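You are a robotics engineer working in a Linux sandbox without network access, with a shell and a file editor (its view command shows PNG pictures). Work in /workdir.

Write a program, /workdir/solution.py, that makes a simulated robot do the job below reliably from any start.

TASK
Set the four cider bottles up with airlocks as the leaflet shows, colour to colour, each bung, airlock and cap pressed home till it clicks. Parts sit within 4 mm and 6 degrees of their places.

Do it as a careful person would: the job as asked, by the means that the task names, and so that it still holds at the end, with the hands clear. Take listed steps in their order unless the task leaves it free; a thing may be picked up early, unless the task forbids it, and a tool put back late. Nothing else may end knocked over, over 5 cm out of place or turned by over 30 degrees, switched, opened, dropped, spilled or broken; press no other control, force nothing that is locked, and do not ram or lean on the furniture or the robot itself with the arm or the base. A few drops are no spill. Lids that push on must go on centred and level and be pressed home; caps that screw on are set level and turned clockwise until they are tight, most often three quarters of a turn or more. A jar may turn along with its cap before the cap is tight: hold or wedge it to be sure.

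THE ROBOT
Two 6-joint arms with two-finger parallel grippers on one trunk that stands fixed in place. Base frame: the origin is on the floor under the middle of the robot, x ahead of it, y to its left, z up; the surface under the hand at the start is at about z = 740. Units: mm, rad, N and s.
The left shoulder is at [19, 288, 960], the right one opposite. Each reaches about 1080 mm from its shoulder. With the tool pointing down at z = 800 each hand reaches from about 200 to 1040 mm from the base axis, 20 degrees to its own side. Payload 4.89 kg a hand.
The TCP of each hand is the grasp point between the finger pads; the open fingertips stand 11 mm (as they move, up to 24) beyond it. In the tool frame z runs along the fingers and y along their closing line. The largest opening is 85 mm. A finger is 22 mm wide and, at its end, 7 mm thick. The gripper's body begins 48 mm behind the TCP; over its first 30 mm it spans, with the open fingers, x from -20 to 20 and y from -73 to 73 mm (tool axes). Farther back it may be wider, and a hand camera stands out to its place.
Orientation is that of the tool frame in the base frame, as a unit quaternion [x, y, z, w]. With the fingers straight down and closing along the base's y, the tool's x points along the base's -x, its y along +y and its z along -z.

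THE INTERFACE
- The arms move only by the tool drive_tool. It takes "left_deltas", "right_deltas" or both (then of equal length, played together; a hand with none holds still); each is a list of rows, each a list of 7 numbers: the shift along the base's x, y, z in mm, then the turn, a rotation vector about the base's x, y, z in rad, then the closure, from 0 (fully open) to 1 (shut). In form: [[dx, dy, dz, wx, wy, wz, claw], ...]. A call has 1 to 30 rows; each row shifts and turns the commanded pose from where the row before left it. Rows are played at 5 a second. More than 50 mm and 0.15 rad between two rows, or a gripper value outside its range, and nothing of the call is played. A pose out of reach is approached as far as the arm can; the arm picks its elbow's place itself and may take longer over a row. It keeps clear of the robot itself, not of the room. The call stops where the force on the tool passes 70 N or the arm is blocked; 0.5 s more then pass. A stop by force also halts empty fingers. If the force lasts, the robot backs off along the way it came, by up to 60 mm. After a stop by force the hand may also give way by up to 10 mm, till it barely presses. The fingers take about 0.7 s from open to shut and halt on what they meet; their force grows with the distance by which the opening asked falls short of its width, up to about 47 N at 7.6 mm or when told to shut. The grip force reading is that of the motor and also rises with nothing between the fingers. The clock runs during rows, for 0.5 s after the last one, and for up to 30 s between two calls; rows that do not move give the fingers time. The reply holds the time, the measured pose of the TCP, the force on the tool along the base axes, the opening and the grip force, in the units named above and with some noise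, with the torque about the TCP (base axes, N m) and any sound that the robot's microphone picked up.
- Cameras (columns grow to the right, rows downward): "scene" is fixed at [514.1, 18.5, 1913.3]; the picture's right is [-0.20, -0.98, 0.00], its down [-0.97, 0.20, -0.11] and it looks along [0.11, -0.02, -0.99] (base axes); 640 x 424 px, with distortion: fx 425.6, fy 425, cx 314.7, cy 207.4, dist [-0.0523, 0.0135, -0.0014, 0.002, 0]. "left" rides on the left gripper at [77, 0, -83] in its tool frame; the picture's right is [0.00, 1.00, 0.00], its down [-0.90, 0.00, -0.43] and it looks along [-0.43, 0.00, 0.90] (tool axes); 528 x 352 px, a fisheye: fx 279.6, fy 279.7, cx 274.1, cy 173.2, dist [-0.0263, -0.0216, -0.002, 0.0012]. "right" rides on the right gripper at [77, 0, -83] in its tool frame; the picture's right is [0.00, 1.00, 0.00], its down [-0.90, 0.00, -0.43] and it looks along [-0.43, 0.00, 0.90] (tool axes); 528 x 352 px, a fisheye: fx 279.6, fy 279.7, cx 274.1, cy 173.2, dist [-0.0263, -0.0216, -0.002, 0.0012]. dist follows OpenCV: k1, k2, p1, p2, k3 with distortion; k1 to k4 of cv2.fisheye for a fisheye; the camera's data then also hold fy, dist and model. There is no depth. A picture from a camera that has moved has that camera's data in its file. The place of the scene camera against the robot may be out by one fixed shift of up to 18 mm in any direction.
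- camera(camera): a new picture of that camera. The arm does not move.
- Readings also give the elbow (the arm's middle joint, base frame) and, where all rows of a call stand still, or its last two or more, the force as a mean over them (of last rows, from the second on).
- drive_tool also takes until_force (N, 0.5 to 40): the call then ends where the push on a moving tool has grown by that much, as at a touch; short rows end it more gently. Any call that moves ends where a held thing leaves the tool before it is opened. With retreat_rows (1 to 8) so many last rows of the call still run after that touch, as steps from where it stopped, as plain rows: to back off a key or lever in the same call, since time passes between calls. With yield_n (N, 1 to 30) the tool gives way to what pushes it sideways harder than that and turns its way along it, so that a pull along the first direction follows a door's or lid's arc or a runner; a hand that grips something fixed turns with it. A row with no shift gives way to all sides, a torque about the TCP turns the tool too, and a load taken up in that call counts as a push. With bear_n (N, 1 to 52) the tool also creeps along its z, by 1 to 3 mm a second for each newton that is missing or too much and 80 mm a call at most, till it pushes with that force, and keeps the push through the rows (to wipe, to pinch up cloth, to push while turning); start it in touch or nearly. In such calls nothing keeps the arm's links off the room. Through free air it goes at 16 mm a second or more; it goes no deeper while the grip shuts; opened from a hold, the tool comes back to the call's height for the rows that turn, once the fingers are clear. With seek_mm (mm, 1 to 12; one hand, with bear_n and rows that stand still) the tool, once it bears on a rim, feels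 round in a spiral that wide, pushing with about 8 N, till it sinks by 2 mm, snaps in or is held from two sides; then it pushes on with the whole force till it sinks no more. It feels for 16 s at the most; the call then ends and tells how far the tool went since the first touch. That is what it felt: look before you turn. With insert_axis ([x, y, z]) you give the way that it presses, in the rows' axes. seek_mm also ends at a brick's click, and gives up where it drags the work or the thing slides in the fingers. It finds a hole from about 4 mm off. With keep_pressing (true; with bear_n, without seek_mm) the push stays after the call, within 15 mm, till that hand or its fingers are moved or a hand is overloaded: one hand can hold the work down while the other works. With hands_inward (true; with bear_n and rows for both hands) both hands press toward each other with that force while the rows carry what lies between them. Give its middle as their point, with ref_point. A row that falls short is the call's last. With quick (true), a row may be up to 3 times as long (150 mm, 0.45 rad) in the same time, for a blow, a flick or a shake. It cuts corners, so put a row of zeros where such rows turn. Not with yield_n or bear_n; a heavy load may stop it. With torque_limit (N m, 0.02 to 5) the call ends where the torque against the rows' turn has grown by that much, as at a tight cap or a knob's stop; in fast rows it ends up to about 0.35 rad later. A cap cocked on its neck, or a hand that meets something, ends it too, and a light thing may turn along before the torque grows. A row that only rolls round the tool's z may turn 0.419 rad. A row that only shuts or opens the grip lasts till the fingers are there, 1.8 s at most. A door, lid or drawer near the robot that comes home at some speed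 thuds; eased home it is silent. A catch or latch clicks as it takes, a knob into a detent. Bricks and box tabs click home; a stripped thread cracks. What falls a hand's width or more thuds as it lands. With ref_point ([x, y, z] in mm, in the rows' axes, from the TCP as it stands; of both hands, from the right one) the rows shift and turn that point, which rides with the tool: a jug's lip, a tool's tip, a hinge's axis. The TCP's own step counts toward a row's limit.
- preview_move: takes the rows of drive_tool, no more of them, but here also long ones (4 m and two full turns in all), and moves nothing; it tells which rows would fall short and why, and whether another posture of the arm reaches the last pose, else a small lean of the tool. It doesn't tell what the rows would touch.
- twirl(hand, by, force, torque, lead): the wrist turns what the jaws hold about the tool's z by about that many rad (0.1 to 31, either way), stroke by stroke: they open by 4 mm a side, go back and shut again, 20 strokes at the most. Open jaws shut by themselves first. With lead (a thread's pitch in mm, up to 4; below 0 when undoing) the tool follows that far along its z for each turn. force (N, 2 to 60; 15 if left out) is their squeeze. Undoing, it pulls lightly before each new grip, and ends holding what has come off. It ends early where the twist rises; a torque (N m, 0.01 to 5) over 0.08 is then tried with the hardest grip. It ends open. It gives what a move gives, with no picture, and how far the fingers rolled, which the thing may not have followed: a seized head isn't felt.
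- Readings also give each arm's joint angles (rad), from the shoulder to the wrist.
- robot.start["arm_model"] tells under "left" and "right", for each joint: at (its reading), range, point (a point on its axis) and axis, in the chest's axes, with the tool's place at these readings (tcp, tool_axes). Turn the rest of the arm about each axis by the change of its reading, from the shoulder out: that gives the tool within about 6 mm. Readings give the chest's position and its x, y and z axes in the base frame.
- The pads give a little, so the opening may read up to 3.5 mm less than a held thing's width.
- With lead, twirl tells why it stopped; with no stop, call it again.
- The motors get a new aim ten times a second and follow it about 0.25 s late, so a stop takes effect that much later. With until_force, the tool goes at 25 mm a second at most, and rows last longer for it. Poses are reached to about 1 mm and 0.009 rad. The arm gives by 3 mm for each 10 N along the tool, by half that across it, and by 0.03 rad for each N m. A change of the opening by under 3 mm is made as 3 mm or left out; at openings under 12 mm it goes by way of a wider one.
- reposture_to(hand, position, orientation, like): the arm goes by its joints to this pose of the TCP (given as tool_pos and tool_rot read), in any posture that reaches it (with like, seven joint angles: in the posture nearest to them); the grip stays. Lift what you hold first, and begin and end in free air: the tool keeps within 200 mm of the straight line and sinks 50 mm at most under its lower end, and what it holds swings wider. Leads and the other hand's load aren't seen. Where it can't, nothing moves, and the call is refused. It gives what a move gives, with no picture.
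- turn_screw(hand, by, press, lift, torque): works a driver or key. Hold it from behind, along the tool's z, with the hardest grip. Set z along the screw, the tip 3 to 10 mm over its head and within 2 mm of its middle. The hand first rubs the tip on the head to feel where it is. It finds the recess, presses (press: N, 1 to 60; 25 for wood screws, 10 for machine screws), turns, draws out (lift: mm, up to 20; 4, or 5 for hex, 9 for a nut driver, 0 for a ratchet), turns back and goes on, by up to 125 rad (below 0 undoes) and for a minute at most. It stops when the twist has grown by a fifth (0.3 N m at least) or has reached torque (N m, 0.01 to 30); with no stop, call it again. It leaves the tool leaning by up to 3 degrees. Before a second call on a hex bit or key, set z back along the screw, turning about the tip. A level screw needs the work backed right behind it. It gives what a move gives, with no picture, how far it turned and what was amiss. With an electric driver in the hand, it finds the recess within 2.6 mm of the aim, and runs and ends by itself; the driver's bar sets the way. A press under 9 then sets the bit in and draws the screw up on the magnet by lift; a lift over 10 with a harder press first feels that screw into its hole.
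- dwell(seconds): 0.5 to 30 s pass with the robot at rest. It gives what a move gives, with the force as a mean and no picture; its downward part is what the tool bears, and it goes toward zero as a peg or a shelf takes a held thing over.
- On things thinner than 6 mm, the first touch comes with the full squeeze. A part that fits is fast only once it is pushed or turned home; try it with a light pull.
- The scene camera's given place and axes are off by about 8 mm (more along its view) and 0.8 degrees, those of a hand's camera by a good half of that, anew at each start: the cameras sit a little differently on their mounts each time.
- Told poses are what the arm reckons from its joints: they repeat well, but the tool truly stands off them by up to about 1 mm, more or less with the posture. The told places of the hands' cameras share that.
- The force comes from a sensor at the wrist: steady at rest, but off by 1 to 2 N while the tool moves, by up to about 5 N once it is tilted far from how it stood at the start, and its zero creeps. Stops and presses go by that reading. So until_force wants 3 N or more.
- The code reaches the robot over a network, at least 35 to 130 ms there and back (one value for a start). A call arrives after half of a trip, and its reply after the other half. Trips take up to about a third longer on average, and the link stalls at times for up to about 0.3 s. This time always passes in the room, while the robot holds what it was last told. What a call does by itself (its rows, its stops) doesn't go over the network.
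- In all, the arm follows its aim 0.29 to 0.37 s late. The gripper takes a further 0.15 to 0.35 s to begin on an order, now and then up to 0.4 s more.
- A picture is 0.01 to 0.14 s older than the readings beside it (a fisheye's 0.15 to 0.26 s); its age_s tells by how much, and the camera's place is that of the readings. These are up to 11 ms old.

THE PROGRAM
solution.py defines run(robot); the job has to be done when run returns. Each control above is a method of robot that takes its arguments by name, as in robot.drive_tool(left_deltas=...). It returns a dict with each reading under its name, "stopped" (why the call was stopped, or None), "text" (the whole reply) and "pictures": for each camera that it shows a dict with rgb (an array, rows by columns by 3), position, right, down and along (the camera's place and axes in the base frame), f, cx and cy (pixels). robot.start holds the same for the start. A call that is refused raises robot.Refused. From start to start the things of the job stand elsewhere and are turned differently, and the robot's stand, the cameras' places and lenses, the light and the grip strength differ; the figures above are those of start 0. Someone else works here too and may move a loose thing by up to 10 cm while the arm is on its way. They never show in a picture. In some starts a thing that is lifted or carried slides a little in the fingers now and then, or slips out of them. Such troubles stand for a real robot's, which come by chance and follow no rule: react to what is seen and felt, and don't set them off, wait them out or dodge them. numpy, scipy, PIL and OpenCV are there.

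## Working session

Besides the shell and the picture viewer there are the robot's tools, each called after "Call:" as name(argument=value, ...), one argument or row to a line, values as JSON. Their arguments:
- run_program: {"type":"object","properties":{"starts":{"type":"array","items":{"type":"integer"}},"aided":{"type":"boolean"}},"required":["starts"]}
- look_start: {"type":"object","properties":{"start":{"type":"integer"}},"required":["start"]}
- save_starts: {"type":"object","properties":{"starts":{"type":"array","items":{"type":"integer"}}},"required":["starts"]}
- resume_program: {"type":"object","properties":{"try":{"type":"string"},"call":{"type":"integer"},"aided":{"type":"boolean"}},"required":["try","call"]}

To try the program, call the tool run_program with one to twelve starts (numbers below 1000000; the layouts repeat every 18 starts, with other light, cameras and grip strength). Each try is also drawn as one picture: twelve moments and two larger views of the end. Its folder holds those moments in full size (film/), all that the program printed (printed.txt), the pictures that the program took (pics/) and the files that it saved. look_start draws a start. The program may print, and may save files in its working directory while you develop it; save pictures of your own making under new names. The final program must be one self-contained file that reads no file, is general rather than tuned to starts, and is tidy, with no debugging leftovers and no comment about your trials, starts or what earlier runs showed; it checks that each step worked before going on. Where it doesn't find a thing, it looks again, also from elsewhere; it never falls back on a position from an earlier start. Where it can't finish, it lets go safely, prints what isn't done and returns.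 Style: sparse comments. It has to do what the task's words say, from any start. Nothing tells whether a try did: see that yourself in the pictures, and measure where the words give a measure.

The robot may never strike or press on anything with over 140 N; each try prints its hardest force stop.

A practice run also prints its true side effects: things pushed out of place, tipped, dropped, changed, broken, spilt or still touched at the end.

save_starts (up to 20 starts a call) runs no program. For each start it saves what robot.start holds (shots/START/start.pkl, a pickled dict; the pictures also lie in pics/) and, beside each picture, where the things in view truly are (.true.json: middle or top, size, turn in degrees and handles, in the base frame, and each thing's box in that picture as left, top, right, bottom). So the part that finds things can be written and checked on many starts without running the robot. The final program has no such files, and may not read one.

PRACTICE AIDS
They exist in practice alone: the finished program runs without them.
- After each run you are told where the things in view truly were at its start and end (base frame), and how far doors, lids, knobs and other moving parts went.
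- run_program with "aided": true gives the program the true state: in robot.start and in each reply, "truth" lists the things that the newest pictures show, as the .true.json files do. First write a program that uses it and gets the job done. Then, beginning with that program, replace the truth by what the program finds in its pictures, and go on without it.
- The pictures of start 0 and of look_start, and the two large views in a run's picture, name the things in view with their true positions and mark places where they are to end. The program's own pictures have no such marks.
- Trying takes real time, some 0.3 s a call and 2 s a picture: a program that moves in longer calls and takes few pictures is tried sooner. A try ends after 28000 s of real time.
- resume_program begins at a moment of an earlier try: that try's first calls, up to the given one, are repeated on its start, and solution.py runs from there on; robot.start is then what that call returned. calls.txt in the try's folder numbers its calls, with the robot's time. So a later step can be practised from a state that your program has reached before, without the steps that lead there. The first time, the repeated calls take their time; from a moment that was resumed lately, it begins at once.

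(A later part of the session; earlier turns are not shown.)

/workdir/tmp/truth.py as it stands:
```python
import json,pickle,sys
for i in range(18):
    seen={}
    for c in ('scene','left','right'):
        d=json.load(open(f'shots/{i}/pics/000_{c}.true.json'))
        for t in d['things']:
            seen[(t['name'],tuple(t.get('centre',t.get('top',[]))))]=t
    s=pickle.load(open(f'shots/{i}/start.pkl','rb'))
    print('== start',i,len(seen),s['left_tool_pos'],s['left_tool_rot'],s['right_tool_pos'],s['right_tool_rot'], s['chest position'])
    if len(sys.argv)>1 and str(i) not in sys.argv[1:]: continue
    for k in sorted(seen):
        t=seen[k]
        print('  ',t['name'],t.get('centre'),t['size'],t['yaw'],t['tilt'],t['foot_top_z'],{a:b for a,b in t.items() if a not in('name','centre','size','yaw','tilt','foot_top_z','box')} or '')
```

View /workdir/runs/002_start1/pics/000_scene.png

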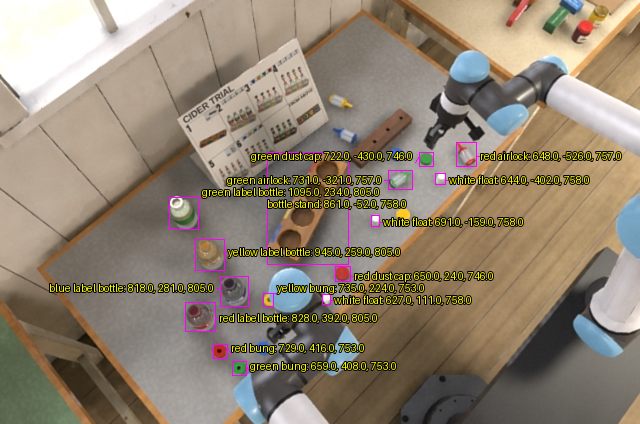

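```bash
cd /workdir && python3 tmp/truth.py | grep -E "stand|airlock|==" | cut -c1-110; python3 - <<'E'
import json,collections
import numpy as np
P=collections.defaultdict(list)
for i in range(18):
    d=json.load(open(f'/workdir/shots/{i}/pics/000_scene.true.json'))
    for t in d['things']:
        P[t['name'].split()[-1]].append(t['centre']+[t['tilt']])
for k,v in P.items():
    v=np.array(v); print(k,len(v),v.min(0),v.max(0))
E
```

```text
== start 0 16 [545.5, 129.9, 1085.0] [0.0, 1.0, 0.0, 0.0] [689.1, -360.5, 1048.5] [0.0, 1.0, -0.002, 0.001] [-
   bottle stand [805.0, 0.0, 758.0] [344.0, 96.0, 36.0] -90.0 0 [740.0, 776.0] 
   green airlock [612.0, -150.0, 757.0] [34.0, 34.0, 78.0] 88.0 90 [740.0, 774.0] 
   red airlock [706.0, -230.0, 757.0] [34.0, 34.0, 78.0] 72.0 90 [740.0, 774.0] 
== start 1 16 [604.2, 239.0, 1013.0] [0.0, 1.0, 0.0, 0.001] [686.7, -378.4, 992.9] [0.0, 1.0, -0.001, 0.0] [0.
   bottle stand [861.0, -52.0, 758.0] [344.0, 96.0, 36.0] 109.0 0 [740.0, 776.0] 
   green airlock [731.0, -321.0, 757.0] [34.0, 34.0, 78.0] -100.0 90 [740.0, 774.0] 
   red airlock [648.0, -526.0, 757.0] [34.0, 34.0, 78.0] -19.0 90 [740.0, 774.0] 
== start 2 16 [585.6, 403.7, 985.7] [0.002, 1.0, 0.0, 0.001] [542.7, -142.8, 1036.6] [0.0, 1.0, 0.001, 0.001] 
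   bottle stand [805.0, 150.0, 758.0] [344.0, 96.0, 36.0] -90.0 0 [740.0, 776.0] 
   green airlock [639.0, -55.0, 757.0] [34.0, 34.0, 78.0] -30.0 90 [740.0, 774.0] 
   red airlock [735.0, -133.0, 757.0] [34.0, 34.0, 78.0] 80.0 90 [740.0, 774.0] 
== start 3 16 [631.1, 227.5, 1025.8] [0.0, 1.0, 0.0, 0.0] [652.7, -408.0, 1007.6] [0.0, 1.0, -0.001, -0.001] [
   bottle stand [705.0, 0.0, 758.0] [344.0, 96.0, 36.0] -90.0 0 [740.0, 776.0] 
   green airlock [655.0, -482.0, 779.0] [34.0, 34.0, 78.0] -4.0 0 [740.0, 818.0] 
   red airlock [564.0, -256.0, 757.0] [34.0, 34.0, 78.0] 43.0 90 [740.0, 774.0] 
== start 4 16 [590.7, 242.8, 1039.5] [0.0, 1.0, 0.0, -0.001] [622.1, -415.4, 1077.9] [0.001, 1.0, 0.0, -0.001]
   bottle stand [845.0, 23.0, 758.0] [344.0, 96.0, 36.0] -80.0 0 [740.0, 776.0] 
   green airlock [606.0, -273.0, 757.0] [34.0, 34.0, 78.0] -171.0 90 [740.0, 774.0] 
   red airlock [928.0, -366.0, 757.0] [34.0, 34.0, 78.0] -54.0 90 [740.0, 774.0] 
== start 5 16 [546.4, 126.1, 1090.6] [0.0, 1.0, 0.0, 0.0] [612.1, -435.2, 1003.7] [0.0, 1.0, 0.0, -0.001] [0.0
   bottle stand [853.0, -43.0, 758.0] [344.0, 96.0, 36.0] -89.0 0 [740.0, 776.0] 
   green airlock [791.0, -335.0, 757.0] [34.0, 34.0, 78.0] 123.0 90 [734.0, 781.0] 
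   red airlock [1001.0, -302.0, 757.0] [34.0, 34.0, 78.0] -142.0 90 [740.0, 774.0] 
== start 6 16 [586.9, 325.0, 1038.4] [0.0, 1.0, 0.0, 0.001] [586.8, -227.7, 1026.0] [0.0, 1.0, 0.0, 0.0] [0.0,
   bottle stand [805.0, 100.0, 758.0] [344.0, 96.0, 36.0] -90.0 0 [740.0, 776.0] 
   green airlock [668.0, -225.0, 757.0] [34.0, 34.0, 78.0] -92.0 90 [740.0, 774.0] 
   red airlock [726.0, -393.0, 757.0] [34.0, 34.0, 78.0] -172.0 90 [740.0, 774.0] 
== start 7 16 [682.0, 415.9, 1081.4] [0.0, 1.0, 0.0, 0.0] [548.2, -114.8, 1073.9] [0.0, 1.0, 0.0, 0.001] [-0.1
   bottle stand [856.0, 118.0, 758.0] [344.0, 96.0, 36.0] -88.0 0 [740.0, 776.0] 
   green airlock [938.0, -127.0, 757.0] [34.0, 34.0, 78.0] -73.0 90 [740.0, 774.0] 
   red airlock [745.0, -176.0, 757.0] [34.0, 34.0, 78.0] 159.0 90 [740.0, 774.0] 
== start 8 16 [618.2, 246.1, 1058.2] [0.0, 1.0, 0.0, 0.0] [520.2, -208.4, 1086.9] [0.0, 1.0, 0.0, 0.0] [-0.0, 
   bottle stand [805.0, 0.0, 758.0] [344.0, 96.0, 36.0] -90.0 0 [740.0, 776.0] 
   green airlock [669.0, -337.0, 757.0] [34.0, 34.0, 78.0] 73.0 90 [740.0, 774.0] 
   red airlock [727.0, -444.0, 757.0] [34.0, 34.0, 78.0] 124.0 90 [740.0, 774.0] 
== start 9 16 [533.6, 325.1, 1065.5] [-0.001, 1.0, 0.0, 0.0] [550.7, -104.1, 1087.3] [0.001, 1.0, 0.001, 0.0] 
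   bottle stand [787.0, 97.0, 758.0] [344.0, 96.0, 36.0] -85.0 0 [740.0, 776.0] 
   green airlock [593.0, -148.0, 757.0] [34.0, 34.0, 78.0] -80.0 90 [740.0, 774.0] 
   red airlock [676.0, -156.0, 757.0] [34.0, 34.0, 78.0] 18.0 90 [740.0, 774.0] 
== start 10 16 [593.7, 105.3, 1089.8] [0.0, 1.0, 0.0, 0.001] [498.2, -332.7, 1038.0] [0.0, 1.0, 0.0, 0.0] [-0.
   bottle stand [855.0, -50.0, 758.0] [344.0, 96.0, 36.0] -90.0 0 [740.0, 776.0] 
   green airlock [728.0, -225.0, 757.0] [34.0, 34.0, 78.0] -42.0 90 [740.0, 774.0] 
   red airlock [800.0, -526.0, 757.0] [34.0, 34.0, 78.0] 76.0 90 [740.0, 774.0] 
== start 11 16 [544.1, 134.3, 1012.5] [0.0, 1.0, 0.0, 0.0] [687.0, -310.2, 1067.4] [0.0, 1.0, 0.0, 0.0] [0.0, 
   bottle stand [749.0, -19.0, 758.0] [344.0, 96.0, 36.0] -94.0 0 [740.0, 776.0] 
   green airlock [650.0, -337.0, 757.0] [34.0, 34.0, 78.0] -5.0 90 [740.0, 774.0] 
   red airlock [564.0, -404.0, 757.0] [34.0, 34.0, 78.0] 99.0 90 [740.0, 774.0] 
== start 12 16 [679.4, 277.6, 1068.3] [0.0, 1.0, 0.0, 0.0] [698.9, -293.5, 1013.8] [0.0, 1.0, 0.0, 0.0] [-0.0,
   bottle stand [805.0, 100.0, 758.0] [344.0, 96.0, 36.0] -90.0 0 [740.0, 776.0] 
   green airlock [911.0, -234.0, 757.0] [34.0, 34.0, 78.0] -111.0 90 [740.0, 774.0] 
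   red airlock [580.0, -118.0, 757.0] [34.0, 34.0, 78.0] -103.0 90 [740.0, 774.0] 
== start 13 16 [618.2, 269.9, 1082.7] [0.0, 1.0, 0.0, 0.0] [572.2, -177.6, 1089.4] [0.0, 1.0, 0.0, 0.0] [-0.1,
   bottle stand [757.0, 100.0, 758.0] [344.0, 96.0, 36.0] -92.0 0 [740.0, 776.0] 
   green airlock [848.0, -160.0, 757.0] [34.0, 34.0, 78.0] -71.0 90 [740.0, 774.0] 
   red airlock [641.0, -185.0, 757.0] [34.0, 34.0, 78.0] 161.0 90 [740.0, 774.0] 
== start 14 16 [641.3, 333.1, 1020.3] [0.0, 1.0, 0.0, 0.0] [604.3, -254.2, 992.5] [0.0, 1.0, 0.0, 0.0] [0.0, 0
   bottle stand [755.0, 150.0, 758.0] [344.0, 96.0, 36.0] -90.0 0 [740.0, 776.0] 
   green airlock [724.0, -340.0, 757.0] [34.0, 34.0, 78.0] -119.0 90 [734.0, 780.0] 
   red airlock [853.0, -183.0, 757.0] [34.0, 34.0, 78.0] 52.0 90 [740.0, 774.0] 
== start 15 16 [525.3, 194.6, 992.6] [0.001, 1.0, 0.0, 0.0] [690.4, -334.8, 1038.2] [0.0, 1.0, 0.0, 0.0] [-0.0
   bottle stand [755.0, 50.0, 758.0] [344.0, 96.0, 36.0] -90.0 0 [740.0, 776.0] 
   green airlock [653.0, -394.0, 757.0] [34.0, 34.0, 78.0] -117.0 90 [740.0, 774.0] 
   red airlock [555.0, -327.0, 757.0] [34.0, 34.0, 78.0] 56.0 90 [740.0, 774.0] 
== start 16 16 [509.1, 235.1, 1042.4] [-0.001, 1.0, 0.0, 0.001] [637.0, -305.4, 999.4] [0.001, 1.0, 0.0, 0.001
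   bottle stand [731.0, 98.0, 758.0] [344.0, 96.0, 36.0] -90.0 0 [740.0, 776.0] 
   green airlock [605.0, -159.0, 757.0] [34.0, 34.0, 78.0] -92.0 90 [740.0, 774.0] 
   red airlock [538.0, -269.0, 757.0] [34.0, 34.0, 78.0] -166.0 90 [740.0, 774.0] 
== start 17 16 [663.7, 300.4, 1021.4] [0.0, 1.0, -0.001, 0.0] [596.4, -330.8, 1090.1] [0.0, 1.0, 0.0, -0.001] 
   bottle stand [705.0, 50.0, 758.0] [344.0, 96.0, 36.0] -90.0 0 [740.0, 776.0] 
   green airlock [808.0, -317.0, 757.0] [34.0, 34.0, 78.0] -149.0 90 [740.0, 774.0] 
   red airlock [628.0, -404.0, 757.0] [34.0, 34.0, 78.0] -83.0 90 [740.0, 774.0] 
stand 18 [705. -52. 758.   0.] [861. 150. 758.   0.]
bottle 72 [496.  19. 805.   0.] [1095.  661.  805.    0.]
float 72 [ 462. -402.  758.    0.] [950. 353. 758.   0.]
bung 54 [510. -25. 753.   0.] [947. 588. 753.   0.]
airlock 36 [ 538. -526.  757.    0.] [1001.  -55.  779.   90.]
cap 36 [ 469. -565.  746.    0.] [1009.   77.  746.    0.]
```

```bash
cd /workdir && mkdir -p dev && cat > dev/base0.py <<'E'
import numpy as np, cv2, time, pickle
from scipy.spatial.transform import Rotation as Rot

DOWN = np.array([[-1., 0, 0], [0, 1, 0], [0, 0, -1]])
def Rz(a): return Rot.from_rotvec([0, 0, a]).as_matrix()
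def Ry(a): return Rot.from_rotvec([0, a, 0]).as_matrix()
def Rx(a): return Rot.from_rotvec([a, 0, 0]).as_matrix()
def pose(yaw, pitch=0.0):
    return Rz(np.radians(yaw)) @ Ry(-np.radians(pitch)) @ DOWN

class Bot:
    def __init__(s, robot):
        s.r = robot; s.last = robot.start
        s.claw = {h: (0.0 if s.last[h+'_width'] > 80 else 1.0) for h in ('left', 'right')}
    def P(s, h): return np.array(s.last[h + '_tool_pos'], float)
    def R(s, h): return Rot.from_quat(s.last[h + '_tool_rot']).as_matrix()
    def go(s, h, p=None, R=None, claw=None, step=40, astep=0.13, show=True, **kw):
        p0, R0 = s.P(h), s.R(h)
        p = p0 if p is None else np.array(p, float)
        R = R0 if R is None else R
        if claw is not None: s.claw[h] = claw
        w = Rot.from_matrix(R @ R0.T).as_rotvec(); d = p - p0
        n = max(1, int(np.ceil(max(np.linalg.norm(d) / step, np.linalg.norm(w) / astep))))
        rows = [[*(d / n), *(w / n), s.claw[h]]] * n
        for i in range(0, n, 30):
            t0 = time.time()
            s.last = s.r.drive_tool(**{h + '_deltas': [list(map(float, r)) for r in rows[i:i + 30]]}, **kw)
            if show: print('go', h, np.round(p, 1), '->', s.P(h), 'stop', s.last['stopped'], 't', s.last['t'], 'real %.1f' % (time.time() - t0), 'pics', list(s.last.get('pictures', {})))
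        return s.last
    def pic(s, c):
        t0 = time.time()
        r = s.r.camera(camera=c)
        print('pic', c, 'real %.1f' % (time.time() - t0), r.get('t'))
        return r['pictures'][c]
E
cat dev/base0.py > solution.py; cat >> solution.py <<'E'
def run(robot):
    b = Bot(robot)
    print([a for a in dir(robot) if not a.startswith('_')])
    b.go('left', [450, 560, 1100])
    print(b.last['text']); print(list(b.last))
    b.go('right', [450, -560, 1100])
    r = robot.camera(camera='scene'); print(r['text']); print(list(r))
    print(robot.preview_move(left_deltas=[[700, -300, -200, 0, 0, 0, 0]])['text'])
    for y in (130, 0, -130):
        b.go('left', [950, y, 1060], pose(0, 25)); b.pic('left')
    for y in (-150, -50, 50, 150):
        b.go('left', [1010, y, 1010], pose(0, 20)); b.pic('left')
    b.go('left', [900, 150, 1050], pose(0, 20))
    for y in (100,-100):
        b.go('left', [930, y, 930], pose(0, 20)); b.pic('left')
    b.go('left', [800, 0, 1000], pose(0, 0)); b.pic('left')
    b.go('left', [800, 60, 900], pose(0, 0)); b.pic('left')
    b.go('left', [700, 400, 1000], pose(0, 0)); b.pic('left')
    b.go('left', [707, 529, 920], pose(0, 0)); b.pic('left')
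    b.go('left', [600, 529, 920], pose(0, 45)); b.pic('left')
    b.go('left', [630, 529, 880], pose(0, 55)); b.pic('left')
    b.go('left', [630, 395, 920], pose(0, 0))
    b.go('left', [669, 395, 810], pose(0, 0)); b.pic('left')
    b.go('left', [620, 395, 830], pose(0, 30)); b.pic('left')
    b.go('left', [520, 330, 820], pose(0, 45)); b.pic('left')
    b.go('left', [450, 560, 1100], pose(0, 0))
    b.go('right', [700, -230, 950], pose(0, 0)); b.pic('right')
    b.go('right', [706, -230, 820], pose(0, 0)); b.pic('right')
    b.go('right', [612, -150, 820], pose(0, 0)); b.pic('right')
    b.go('right', [560, -180, 820], pose(0, 40)); b.pic('right')
    b.go('right', [612, -200, 850], pose(0, 0))
    b.go('right', [612, -200, 830], pose(90, 15)); b.pic('right')
    b.go('right', [612, -100, 830], pose(-90, 15)); b.pic('right')
    b.go('right', [800, -320, 850], pose(0, 0)); b.pic('right')
E
```

```text
(no output)
```

Call:
run_program(
  starts=[0],
)

```text
start 0: the program ran to its end; ended at 68 s after 58 calls; force stops 0; side effects: none; picture: runs/003_start0/film.png
truly, at the start (base frame, mm): bottle stand middle [805.0, 0.0, 758.0], turned -90.0 degrees; red label bottle middle [692.0, 251.0, 805.0], turned 142.0 degrees; white float middle [601.0, -17.0, 758.0], turned -101.0 degrees; green label bottle middle [707.0, 529.0, 805.0], turned -41.0 degrees; white float middle [567.0, 308.0, 758.0], turned 171.0 degrees; yellow label bottle middle [902.0, 245.0, 805.0], turned 31.0 degrees; white float middle [923.0, -78.0, 758.0], turned 22.0 degrees; blue label bottle middle [658.0, 51.0, 805.0], turned -92.0 degrees; white float middle [762.0, -342.0, 758.0], turned -23.0 degrees; red bung middle [757.0, 350.0, 753.0], turned -112.0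 degrees; red airlock middle [706.0, -230.0, 757.0], turned 72.0 degrees; red dust cap middle [709.0, -31.0, 746.0], turned 98.0 degrees; green bung middle [669.0, 395.0, 753.0], turned 150.0 degrees; green airlock middle [612.0, -150.0, 757.0], turned 88.0 degrees; green dust cap middle [596.0, -388.0, 746.0], turned -29.0 degrees; yellow bung middle [709.0, 150.0, 753.0], turned 16.0 degrees
truly, at the end (base frame, mm): bottle stand middle [805.0, 0.0, 758.0], turned -90.0 degrees; red label bottle middle [692.0, 251.0, 805.0], turned 142.0 degrees; white float middle [601.0, -17.0, 758.0], turned -101.0 degrees; green label bottle middle [707.0, 529.0, 805.0], turned -41.0 degrees; white float middle [567.0, 308.0, 758.0], turned 171.0 degrees; yellow label bottle middle [902.0, 245.0, 805.0], turned 31.0 degrees; white float middle [923.0, -78.0, 758.0], turned 22.0 degrees; blue label bottle middle [658.0, 51.0, 805.0], turned -92.0 degrees; white float middle [762.0, -342.0, 758.0], turned -23.0 degrees; red bung middle [757.0, 350.0, 753.0], turned -112.0 degrees; red airlock middle [706.0, -230.0, 757.0], turned 72.0 degrees; red dust cap middle [709.0, -31.0, 746.0], turned 98.0 degrees; green bung middle [669.0, 395.0, 753.0], turned 150.0 degrees; green airlock middle [612.0, -150.0, 757.0], turned 88.0 degrees; green dust cap middle [596.0, -388.0, 746.0], turned -29.0 degrees; yellow bung middle [709.0, 150.0, 753.0], turned 16.0 degrees
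.1   42.6 1054.6] stop None t 15.7 real 0.6 pics []
pic left real 0.7 None
go left [1010.  150. 1010.] -> [ 962.9   70.8 1042.8] stop None t 17.1 real 0.8 pics []
pic left real 1.0 None
go left [ 900.  150. 1050.] -> [ 900.  150. 1050.] stop None t 18.6 real 0.9 pics []
go left [930. 100. 930.] -> [930.1  99.8 930.2] stop None t 20.3 real 1.1 pics []
pic left real 0.7 None
go left [ 930. -100.  930.] -> [928.8 -29.5 930.2] stop None t 22.3 real 1.2 pics []
pic left real 0.9 None
go left [ 800.    0. 1000.] -> [ 7.995e+02 -1.000e-01  9.995e+02] stop None t 23.9 real 1.0 pics []
pic left real 1.0 None
go left [800.  60. 900.] -> [800.3  60.1 900.2] stop None t 25.6 real 0.9 pics []
pic left real 0.8 None
go left [ 700.  400. 1000.] -> [ 700.7  400.2 1000.2] stop None t 28.5 real 1.8 pics []
pic left real 1.0 None
go left [707. 529. 920.] -> [706.9 528.9 919.4] stop None t 30.1 real 1.0 pics []
pic left real 0.7 None
go left [600. 529. 920.] -> [600.3 528.  920.3] stop None t 32.5 real 1.4 pics []
pic left real 0.9 None
go left [630. 529. 880.] -> [630.1 529.8 879.6] stop None t 33.9 real 0.8 pics []
pic left real 0.9 None
go left [630. 395. 920.] -> [630.2 395.1 919.7] stop None t 36.3 real 1.6 pics []
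go left [669. 395. 810.] -> [668.8 395.5 809.5] stop None t 37.8 real 1.0 pics []
pic left real 0.7 None
go left [620. 395. 830.] -> [619.6 394.7 830.8] stop None t 39.6 real 1.1 pics []
pic left real 1.0 None
go left [520. 330. 820.] -> [520.4 329.8 819.7] stop None t 41.1 real 0.8 pics []
pic left real 0.8 None
go left [ 450.  560. 1100.] -> [ 449.4  559.8 1100. ] stop None t 44.0 real 1.8 pics []
go right [ 700. -230.  950.] -> [ 699.5 -230.1  949.9] stop None t 47.2 real 2.0 pics []
pic right real 0.9 None
go right [ 706. -230.  820.] -> [ 706.  -230.6  819.9] stop None t 48.8 real 1.0 pics []
pic right real 0.7 None
go right [ 612. -150.  820.] -> [ 611.4 -150.4  820.4] stop None t 50.5 real 2.4 pics []
pic right real 0.7 None
go right [ 560. -180.  820.] -> [ 559.9 -179.9  819.9] stop None t 52.6 real 1.3 pics []
pic right real 1.0 None
go right [ 612. -200.  850.] -> [ 612.3 -199.9  849.6] stop None t 54.7 real 1.2 pics []
go right [ 612. -200.  830.] -> [ 612.7 -199.7  830.2] stop None t 58.0 real 2.1 pics []
pic right real 1.2 None
go right [ 612. -100.  830.] -> [612.4 -99.4 830.6] stop None t 63.9 real 3.5 pics []
pic right real 1.1 None
go right [ 800. -320.  850.] -> [ 799.9 -320.9  849. ] stop None t 67.5 real 2.3 pics []
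pic right real 0.8 None
```

```bash
cd /workdir; ls runs/003_start0 runs/003_start0/pics; head -70 runs/003_start0/printed.txt; head -20 runs/003_start0/calls.txt
```

```text
runs/003_start0:
calls.txt
film
film.png
pics
printed.txt
solution.py

runs/003_start0/pics:
000_left.json
000_left.png
000_right.json
000_right.png
000_scene.json
000_scene.png
004_scene.json
004_scene.png
007_left.json
007_left.png
010_left.json
010_left.png
012_left.json
012_left.png
014_left.json
014_left.png
016_left.json
016_left.png
018_left.json
018_left.png
021_left.json
021_left.png
024_left.json
024_left.png
027_left.json
027_left.png
029_left.json
029_left.png
031_left.json
031_left.png
034_left.json
034_left.png
036_left.json
036_left.png
038_left.json
038_left.png
041_left.json
041_left.png
044_left.json
044_left.png
047_left.json
047_left.png
049_left.json
049_left.png
053_right.json
053_right.png
055_right.json
055_right.png
057_right.json
057_right.png
060_right.json
060_right.png
064_right.json
064_right.png
067_right.json
067_right.png
069_right.json
069_right.png
['Refused', 'start']
go left [ 450.  560. 1100.] -> [ 448.7  559.4 1099.4] stop None t 3.1 real 2.0 pics []
t: 3.1
left_tool_pos: [448.7, 559.4, 1099.4]
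left_tool_rot: [0.0, 1.0, -0.002, 0.001]
left_contact_force: [0.0, 0.3, -0.2]
left_ft_torque: [-0.03, 0.02, 0.03]
left_width: 85.3
left_finger_force: 0.1
left_joint angles: [-0.677, -0.237, 0.0, 1.888, 1.649, 1.567, -0.677]
left_elbow: [-13.9, 352.0, 1373.1]
right_tool_pos: [689.0, -360.6, 1048.6]
right_tool_rot: [0.0, 1.0, -0.001, 0.001]
right_contact_force: [0.0, 0.2, -0.2]
right_ft_torque: [-0.04, -0.01, -0.01]
right_width: 85.3
right_finger_force: 0.0
right_joint angles: [-0.119, 0.316, 0.0, 1.443, 1.761, 1.573, -0.119]
right_elbow: [192.0, -429.2, 1363.9]
left joints allow a turn about the tool's z of: [2.269, -3.665]
chest position: [-0.1, -0.2, 960.0]
chest axes: [[1.0, 0.0001, 0.0], [-0.0001, 1.0, 0.0001], [0.0, -0.0001, 1.0]]
['stopped', 'text', 't', 'left_tool_pos', 'left_tool_rot', 'left_contact_force', 'left_ft_torque', 'left_width', 'left_finger_force', 'left_joint angles', 'left_elbow', 'right_tool_pos', 'right_tool_rot', 'right_contact_force', 'right_ft_torque', 'right_width', 'right_finger_force', 'right_joint angles', 'right_elbow', "left joints allow a turn about the tool's z of", 'chest position', 'chest axes', 'pictures']
go right [ 450. -560. 1100.] -> [ 449.7 -559.8 1099.1] stop None t 5.4 real 1.4 pics []
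taken
['stopped', 'text', 'taken', 'pictures']
left hand would fall short: row 1 (row 1: joint 3 at its end (1 is at the shoulder); short by 223.0 mm and 0.0 rad; no clear posture reaches the last pose from here)
go left [ 950.  130. 1060.] -> [ 949.8  128.4 1061. ] stop None t 10.1 real 2.9 pics []
pic left real 0.9 None
go left [ 950.    0. 1060.] -> [ 950.2   49.  1058.8] stop None t 11.5 real 0.9 pics []
pic left real 0.9 None
go left [ 950. -130. 1060.] -> [ 948.9   45.8 1059. ] stop None t 12.6 real 0.6 pics []
pic left real 0.7 None
go left [1010. -150. 1010.] -> [ 948.9   43.6 1057.8] stop None t 13.6 real 0.6 pics []
pic left real 0.7 None
go left [1010.  -50. 1010.] -> [ 948.9   41.8 1056.3] stop None t 14.7 real 0.7 pics []
pic left real 0.7 None
go left [1010.   50. 1010.] -> [ 950.1   42.6 1054.6] stop None t 15.7 real 0.6 pics []
pic left real 0.7 None
go left [1010.  150. 1010.] -> [ 962.9   70.8 1042.8] stop None t 17.1 real 0.8 pics []
pic left real 1.0 None
go left [ 900.  150. 1050.] -> [ 900.  150. 1050.] stop None t 18.6 real 0.9 pics []
go left [930. 100. 930.] -> [930.1  99.8 930.2] stop None t 20.3 real 1.1 pics []
pic left real 0.7 None
go left [ 930. -100.  930.] -> [928.8 -29.5 930.2] stop None t 22.3 real 1.2 pics []
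pic left real 0.9 None
go left [ 800.    0. 1000.] -> [ 7.995e+02 -1.000e-01  9.995e+02] stop None t 23.9 real 1.0 pics []
pic left real 1.0 None
go left [800.  60. 900.] -> [800.3  60.1 900.2] stop None t 25.6 real 0.9 pics []
pic left real 0.8 None
go left [ 700.  400. 1000.] -> [ 700.7  400.2 1000.2] stop None t 28.5 real 1.8 pics []
pic left real 1.0 None
go left [707. 529. 920.] -> [706.9 528.9 919.4] stop None t 30.1 real 1.0 pics []
pic left real 0.7 None
go left [600. 529. 920.] -> [600.3 528.  920.3] stop None t 32.5 real 1.4 pics []
pic left real 0.9 None
go left [630. 529. 880.] -> [630.1 529.8 879.6] stop None t 33.9 real 0.8 pics []
pic left real 0.9 None
go left [630. 395. 920.] -> [630.2 395.1 919.7] stop None t 36.3 real 1.6 pics []
go left [669. 395. 810.] -> [668.8 395.5 809.5] stop None t 37.8 real 1.0 pics []
pic left real 0.7 None
go left [620. 395. 830.] -> [619.6 394.7 830.8] stop None t 39.6 real 1.1 pics []
pic left real 1.0 None
go left [520. 330. 820.] -> [520.4 329.8 819.7] stop None t 41.1 real 0.8 pics []
pic left real 0.8 None
go left [ 450.  560. 1100.] -> [ 449.4  559.8 1100. ] stop None t 44.0 real 1.8 pics []
go right [ 700. -230.  950.] -> [ 699.5 -230.1  949.9] stop None t 47.2 real 2.0 pics []
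pic right real 0.9 None
go right [ 706. -230.  820.] -> [ 706.  -230.6  819.9] stop None t 48.8 real 1.0 pics []
pic right real 0.7 None
1 3.1 s drive_tool
2 5.4 s drive_tool
3 5.6 s camera
4 5.7 s preview_move
5 10.1 s drive_tool
6 10.2 s camera
7 11.5 s drive_tool
8 11.7 s camera
9 12.6 s drive_tool
10 12.7 s camera
11 13.6 s drive_tool
12 13.8 s camera
13 14.7 s drive_tool
14 14.8 s camera
15 15.7 s drive_tool
16 15.8 s camera
17 17.1 s drive_tool
18 17.2 s camera
19 18.6 s drive_tool
20 20.3 s drive_tool
```

View /workdir/runs/003_start0/film.png

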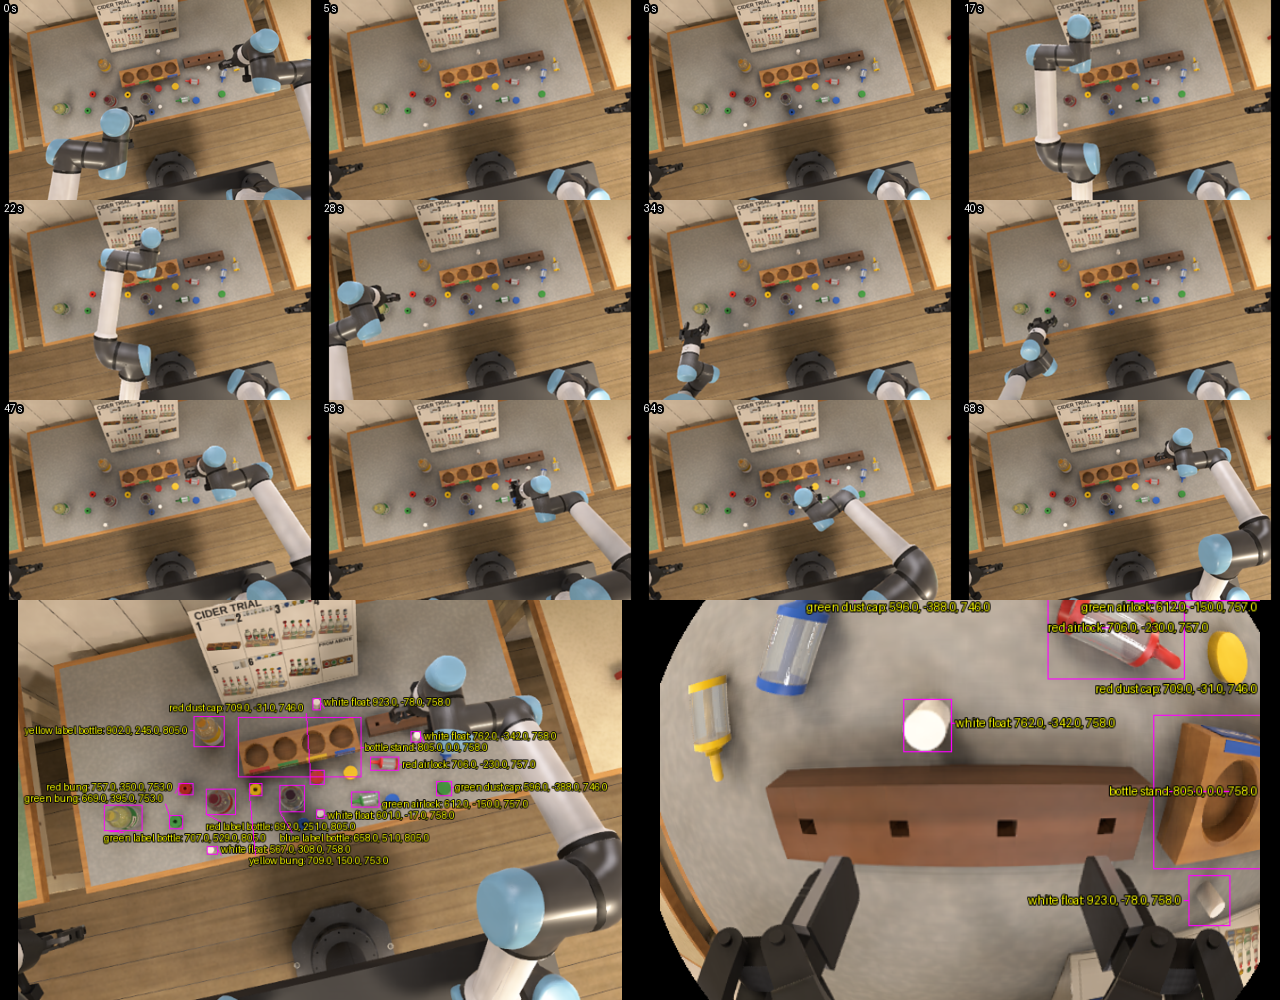

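```bash
cd /workdir && cat > tmp/mont.py <<'E'
import sys,cv2,numpy as np,glob,os
# mont.py out cols scale rot files...
out,cols,sc,rot=sys.argv[1],int(sys.argv[2]),float(sys.argv[3]),int(sys.argv[4])
ims=[]
for f in sys.argv[5:]:
    im=cv2.imread(f)
    if rot: im=im[::-1,::-1].copy()
    im=cv2.resize(im,None,fx=sc,fy=sc,interpolation=cv2.INTER_CUBIC)
    cv2.putText(im,os.path.basename(f),(5,15),0,0.5,(0,255,255),1)
    ims.append(im)
H=max(i.shape[0] for i in ims);W=max(i.shape[1] for i in ims)
ims=[cv2.copyMakeBorder(i,0,H-i.shape[0],0,W-i.shape[1],0) for i in ims]
while len(ims)%cols: ims.append(np.zeros_like(ims[0]))
cv2.imwrite(out,np.vstack([np.hstack(ims[i:i+cols]) for i in range(0,len(ims),cols)]))
E
P=runs/003_start0/pics; python3 tmp/mont.py tmp/a.png 1 2.6 1 $P/018_left.png; python3 tmp/mont.py tmp/b.png 2 1.5 1 $P/0{24,27,29,34,36,38}_left.png;  python3 tmp/mont.py tmp/c.png 2 1.5 1 $P/0{41,44,47,49}_left.png $P/0{53,55}_right.png; python3 tmp/mont.py tmp/d.png 2 1.5 1 $P/0{57,60,64,67}_right.png
```

```text
(no output)
```

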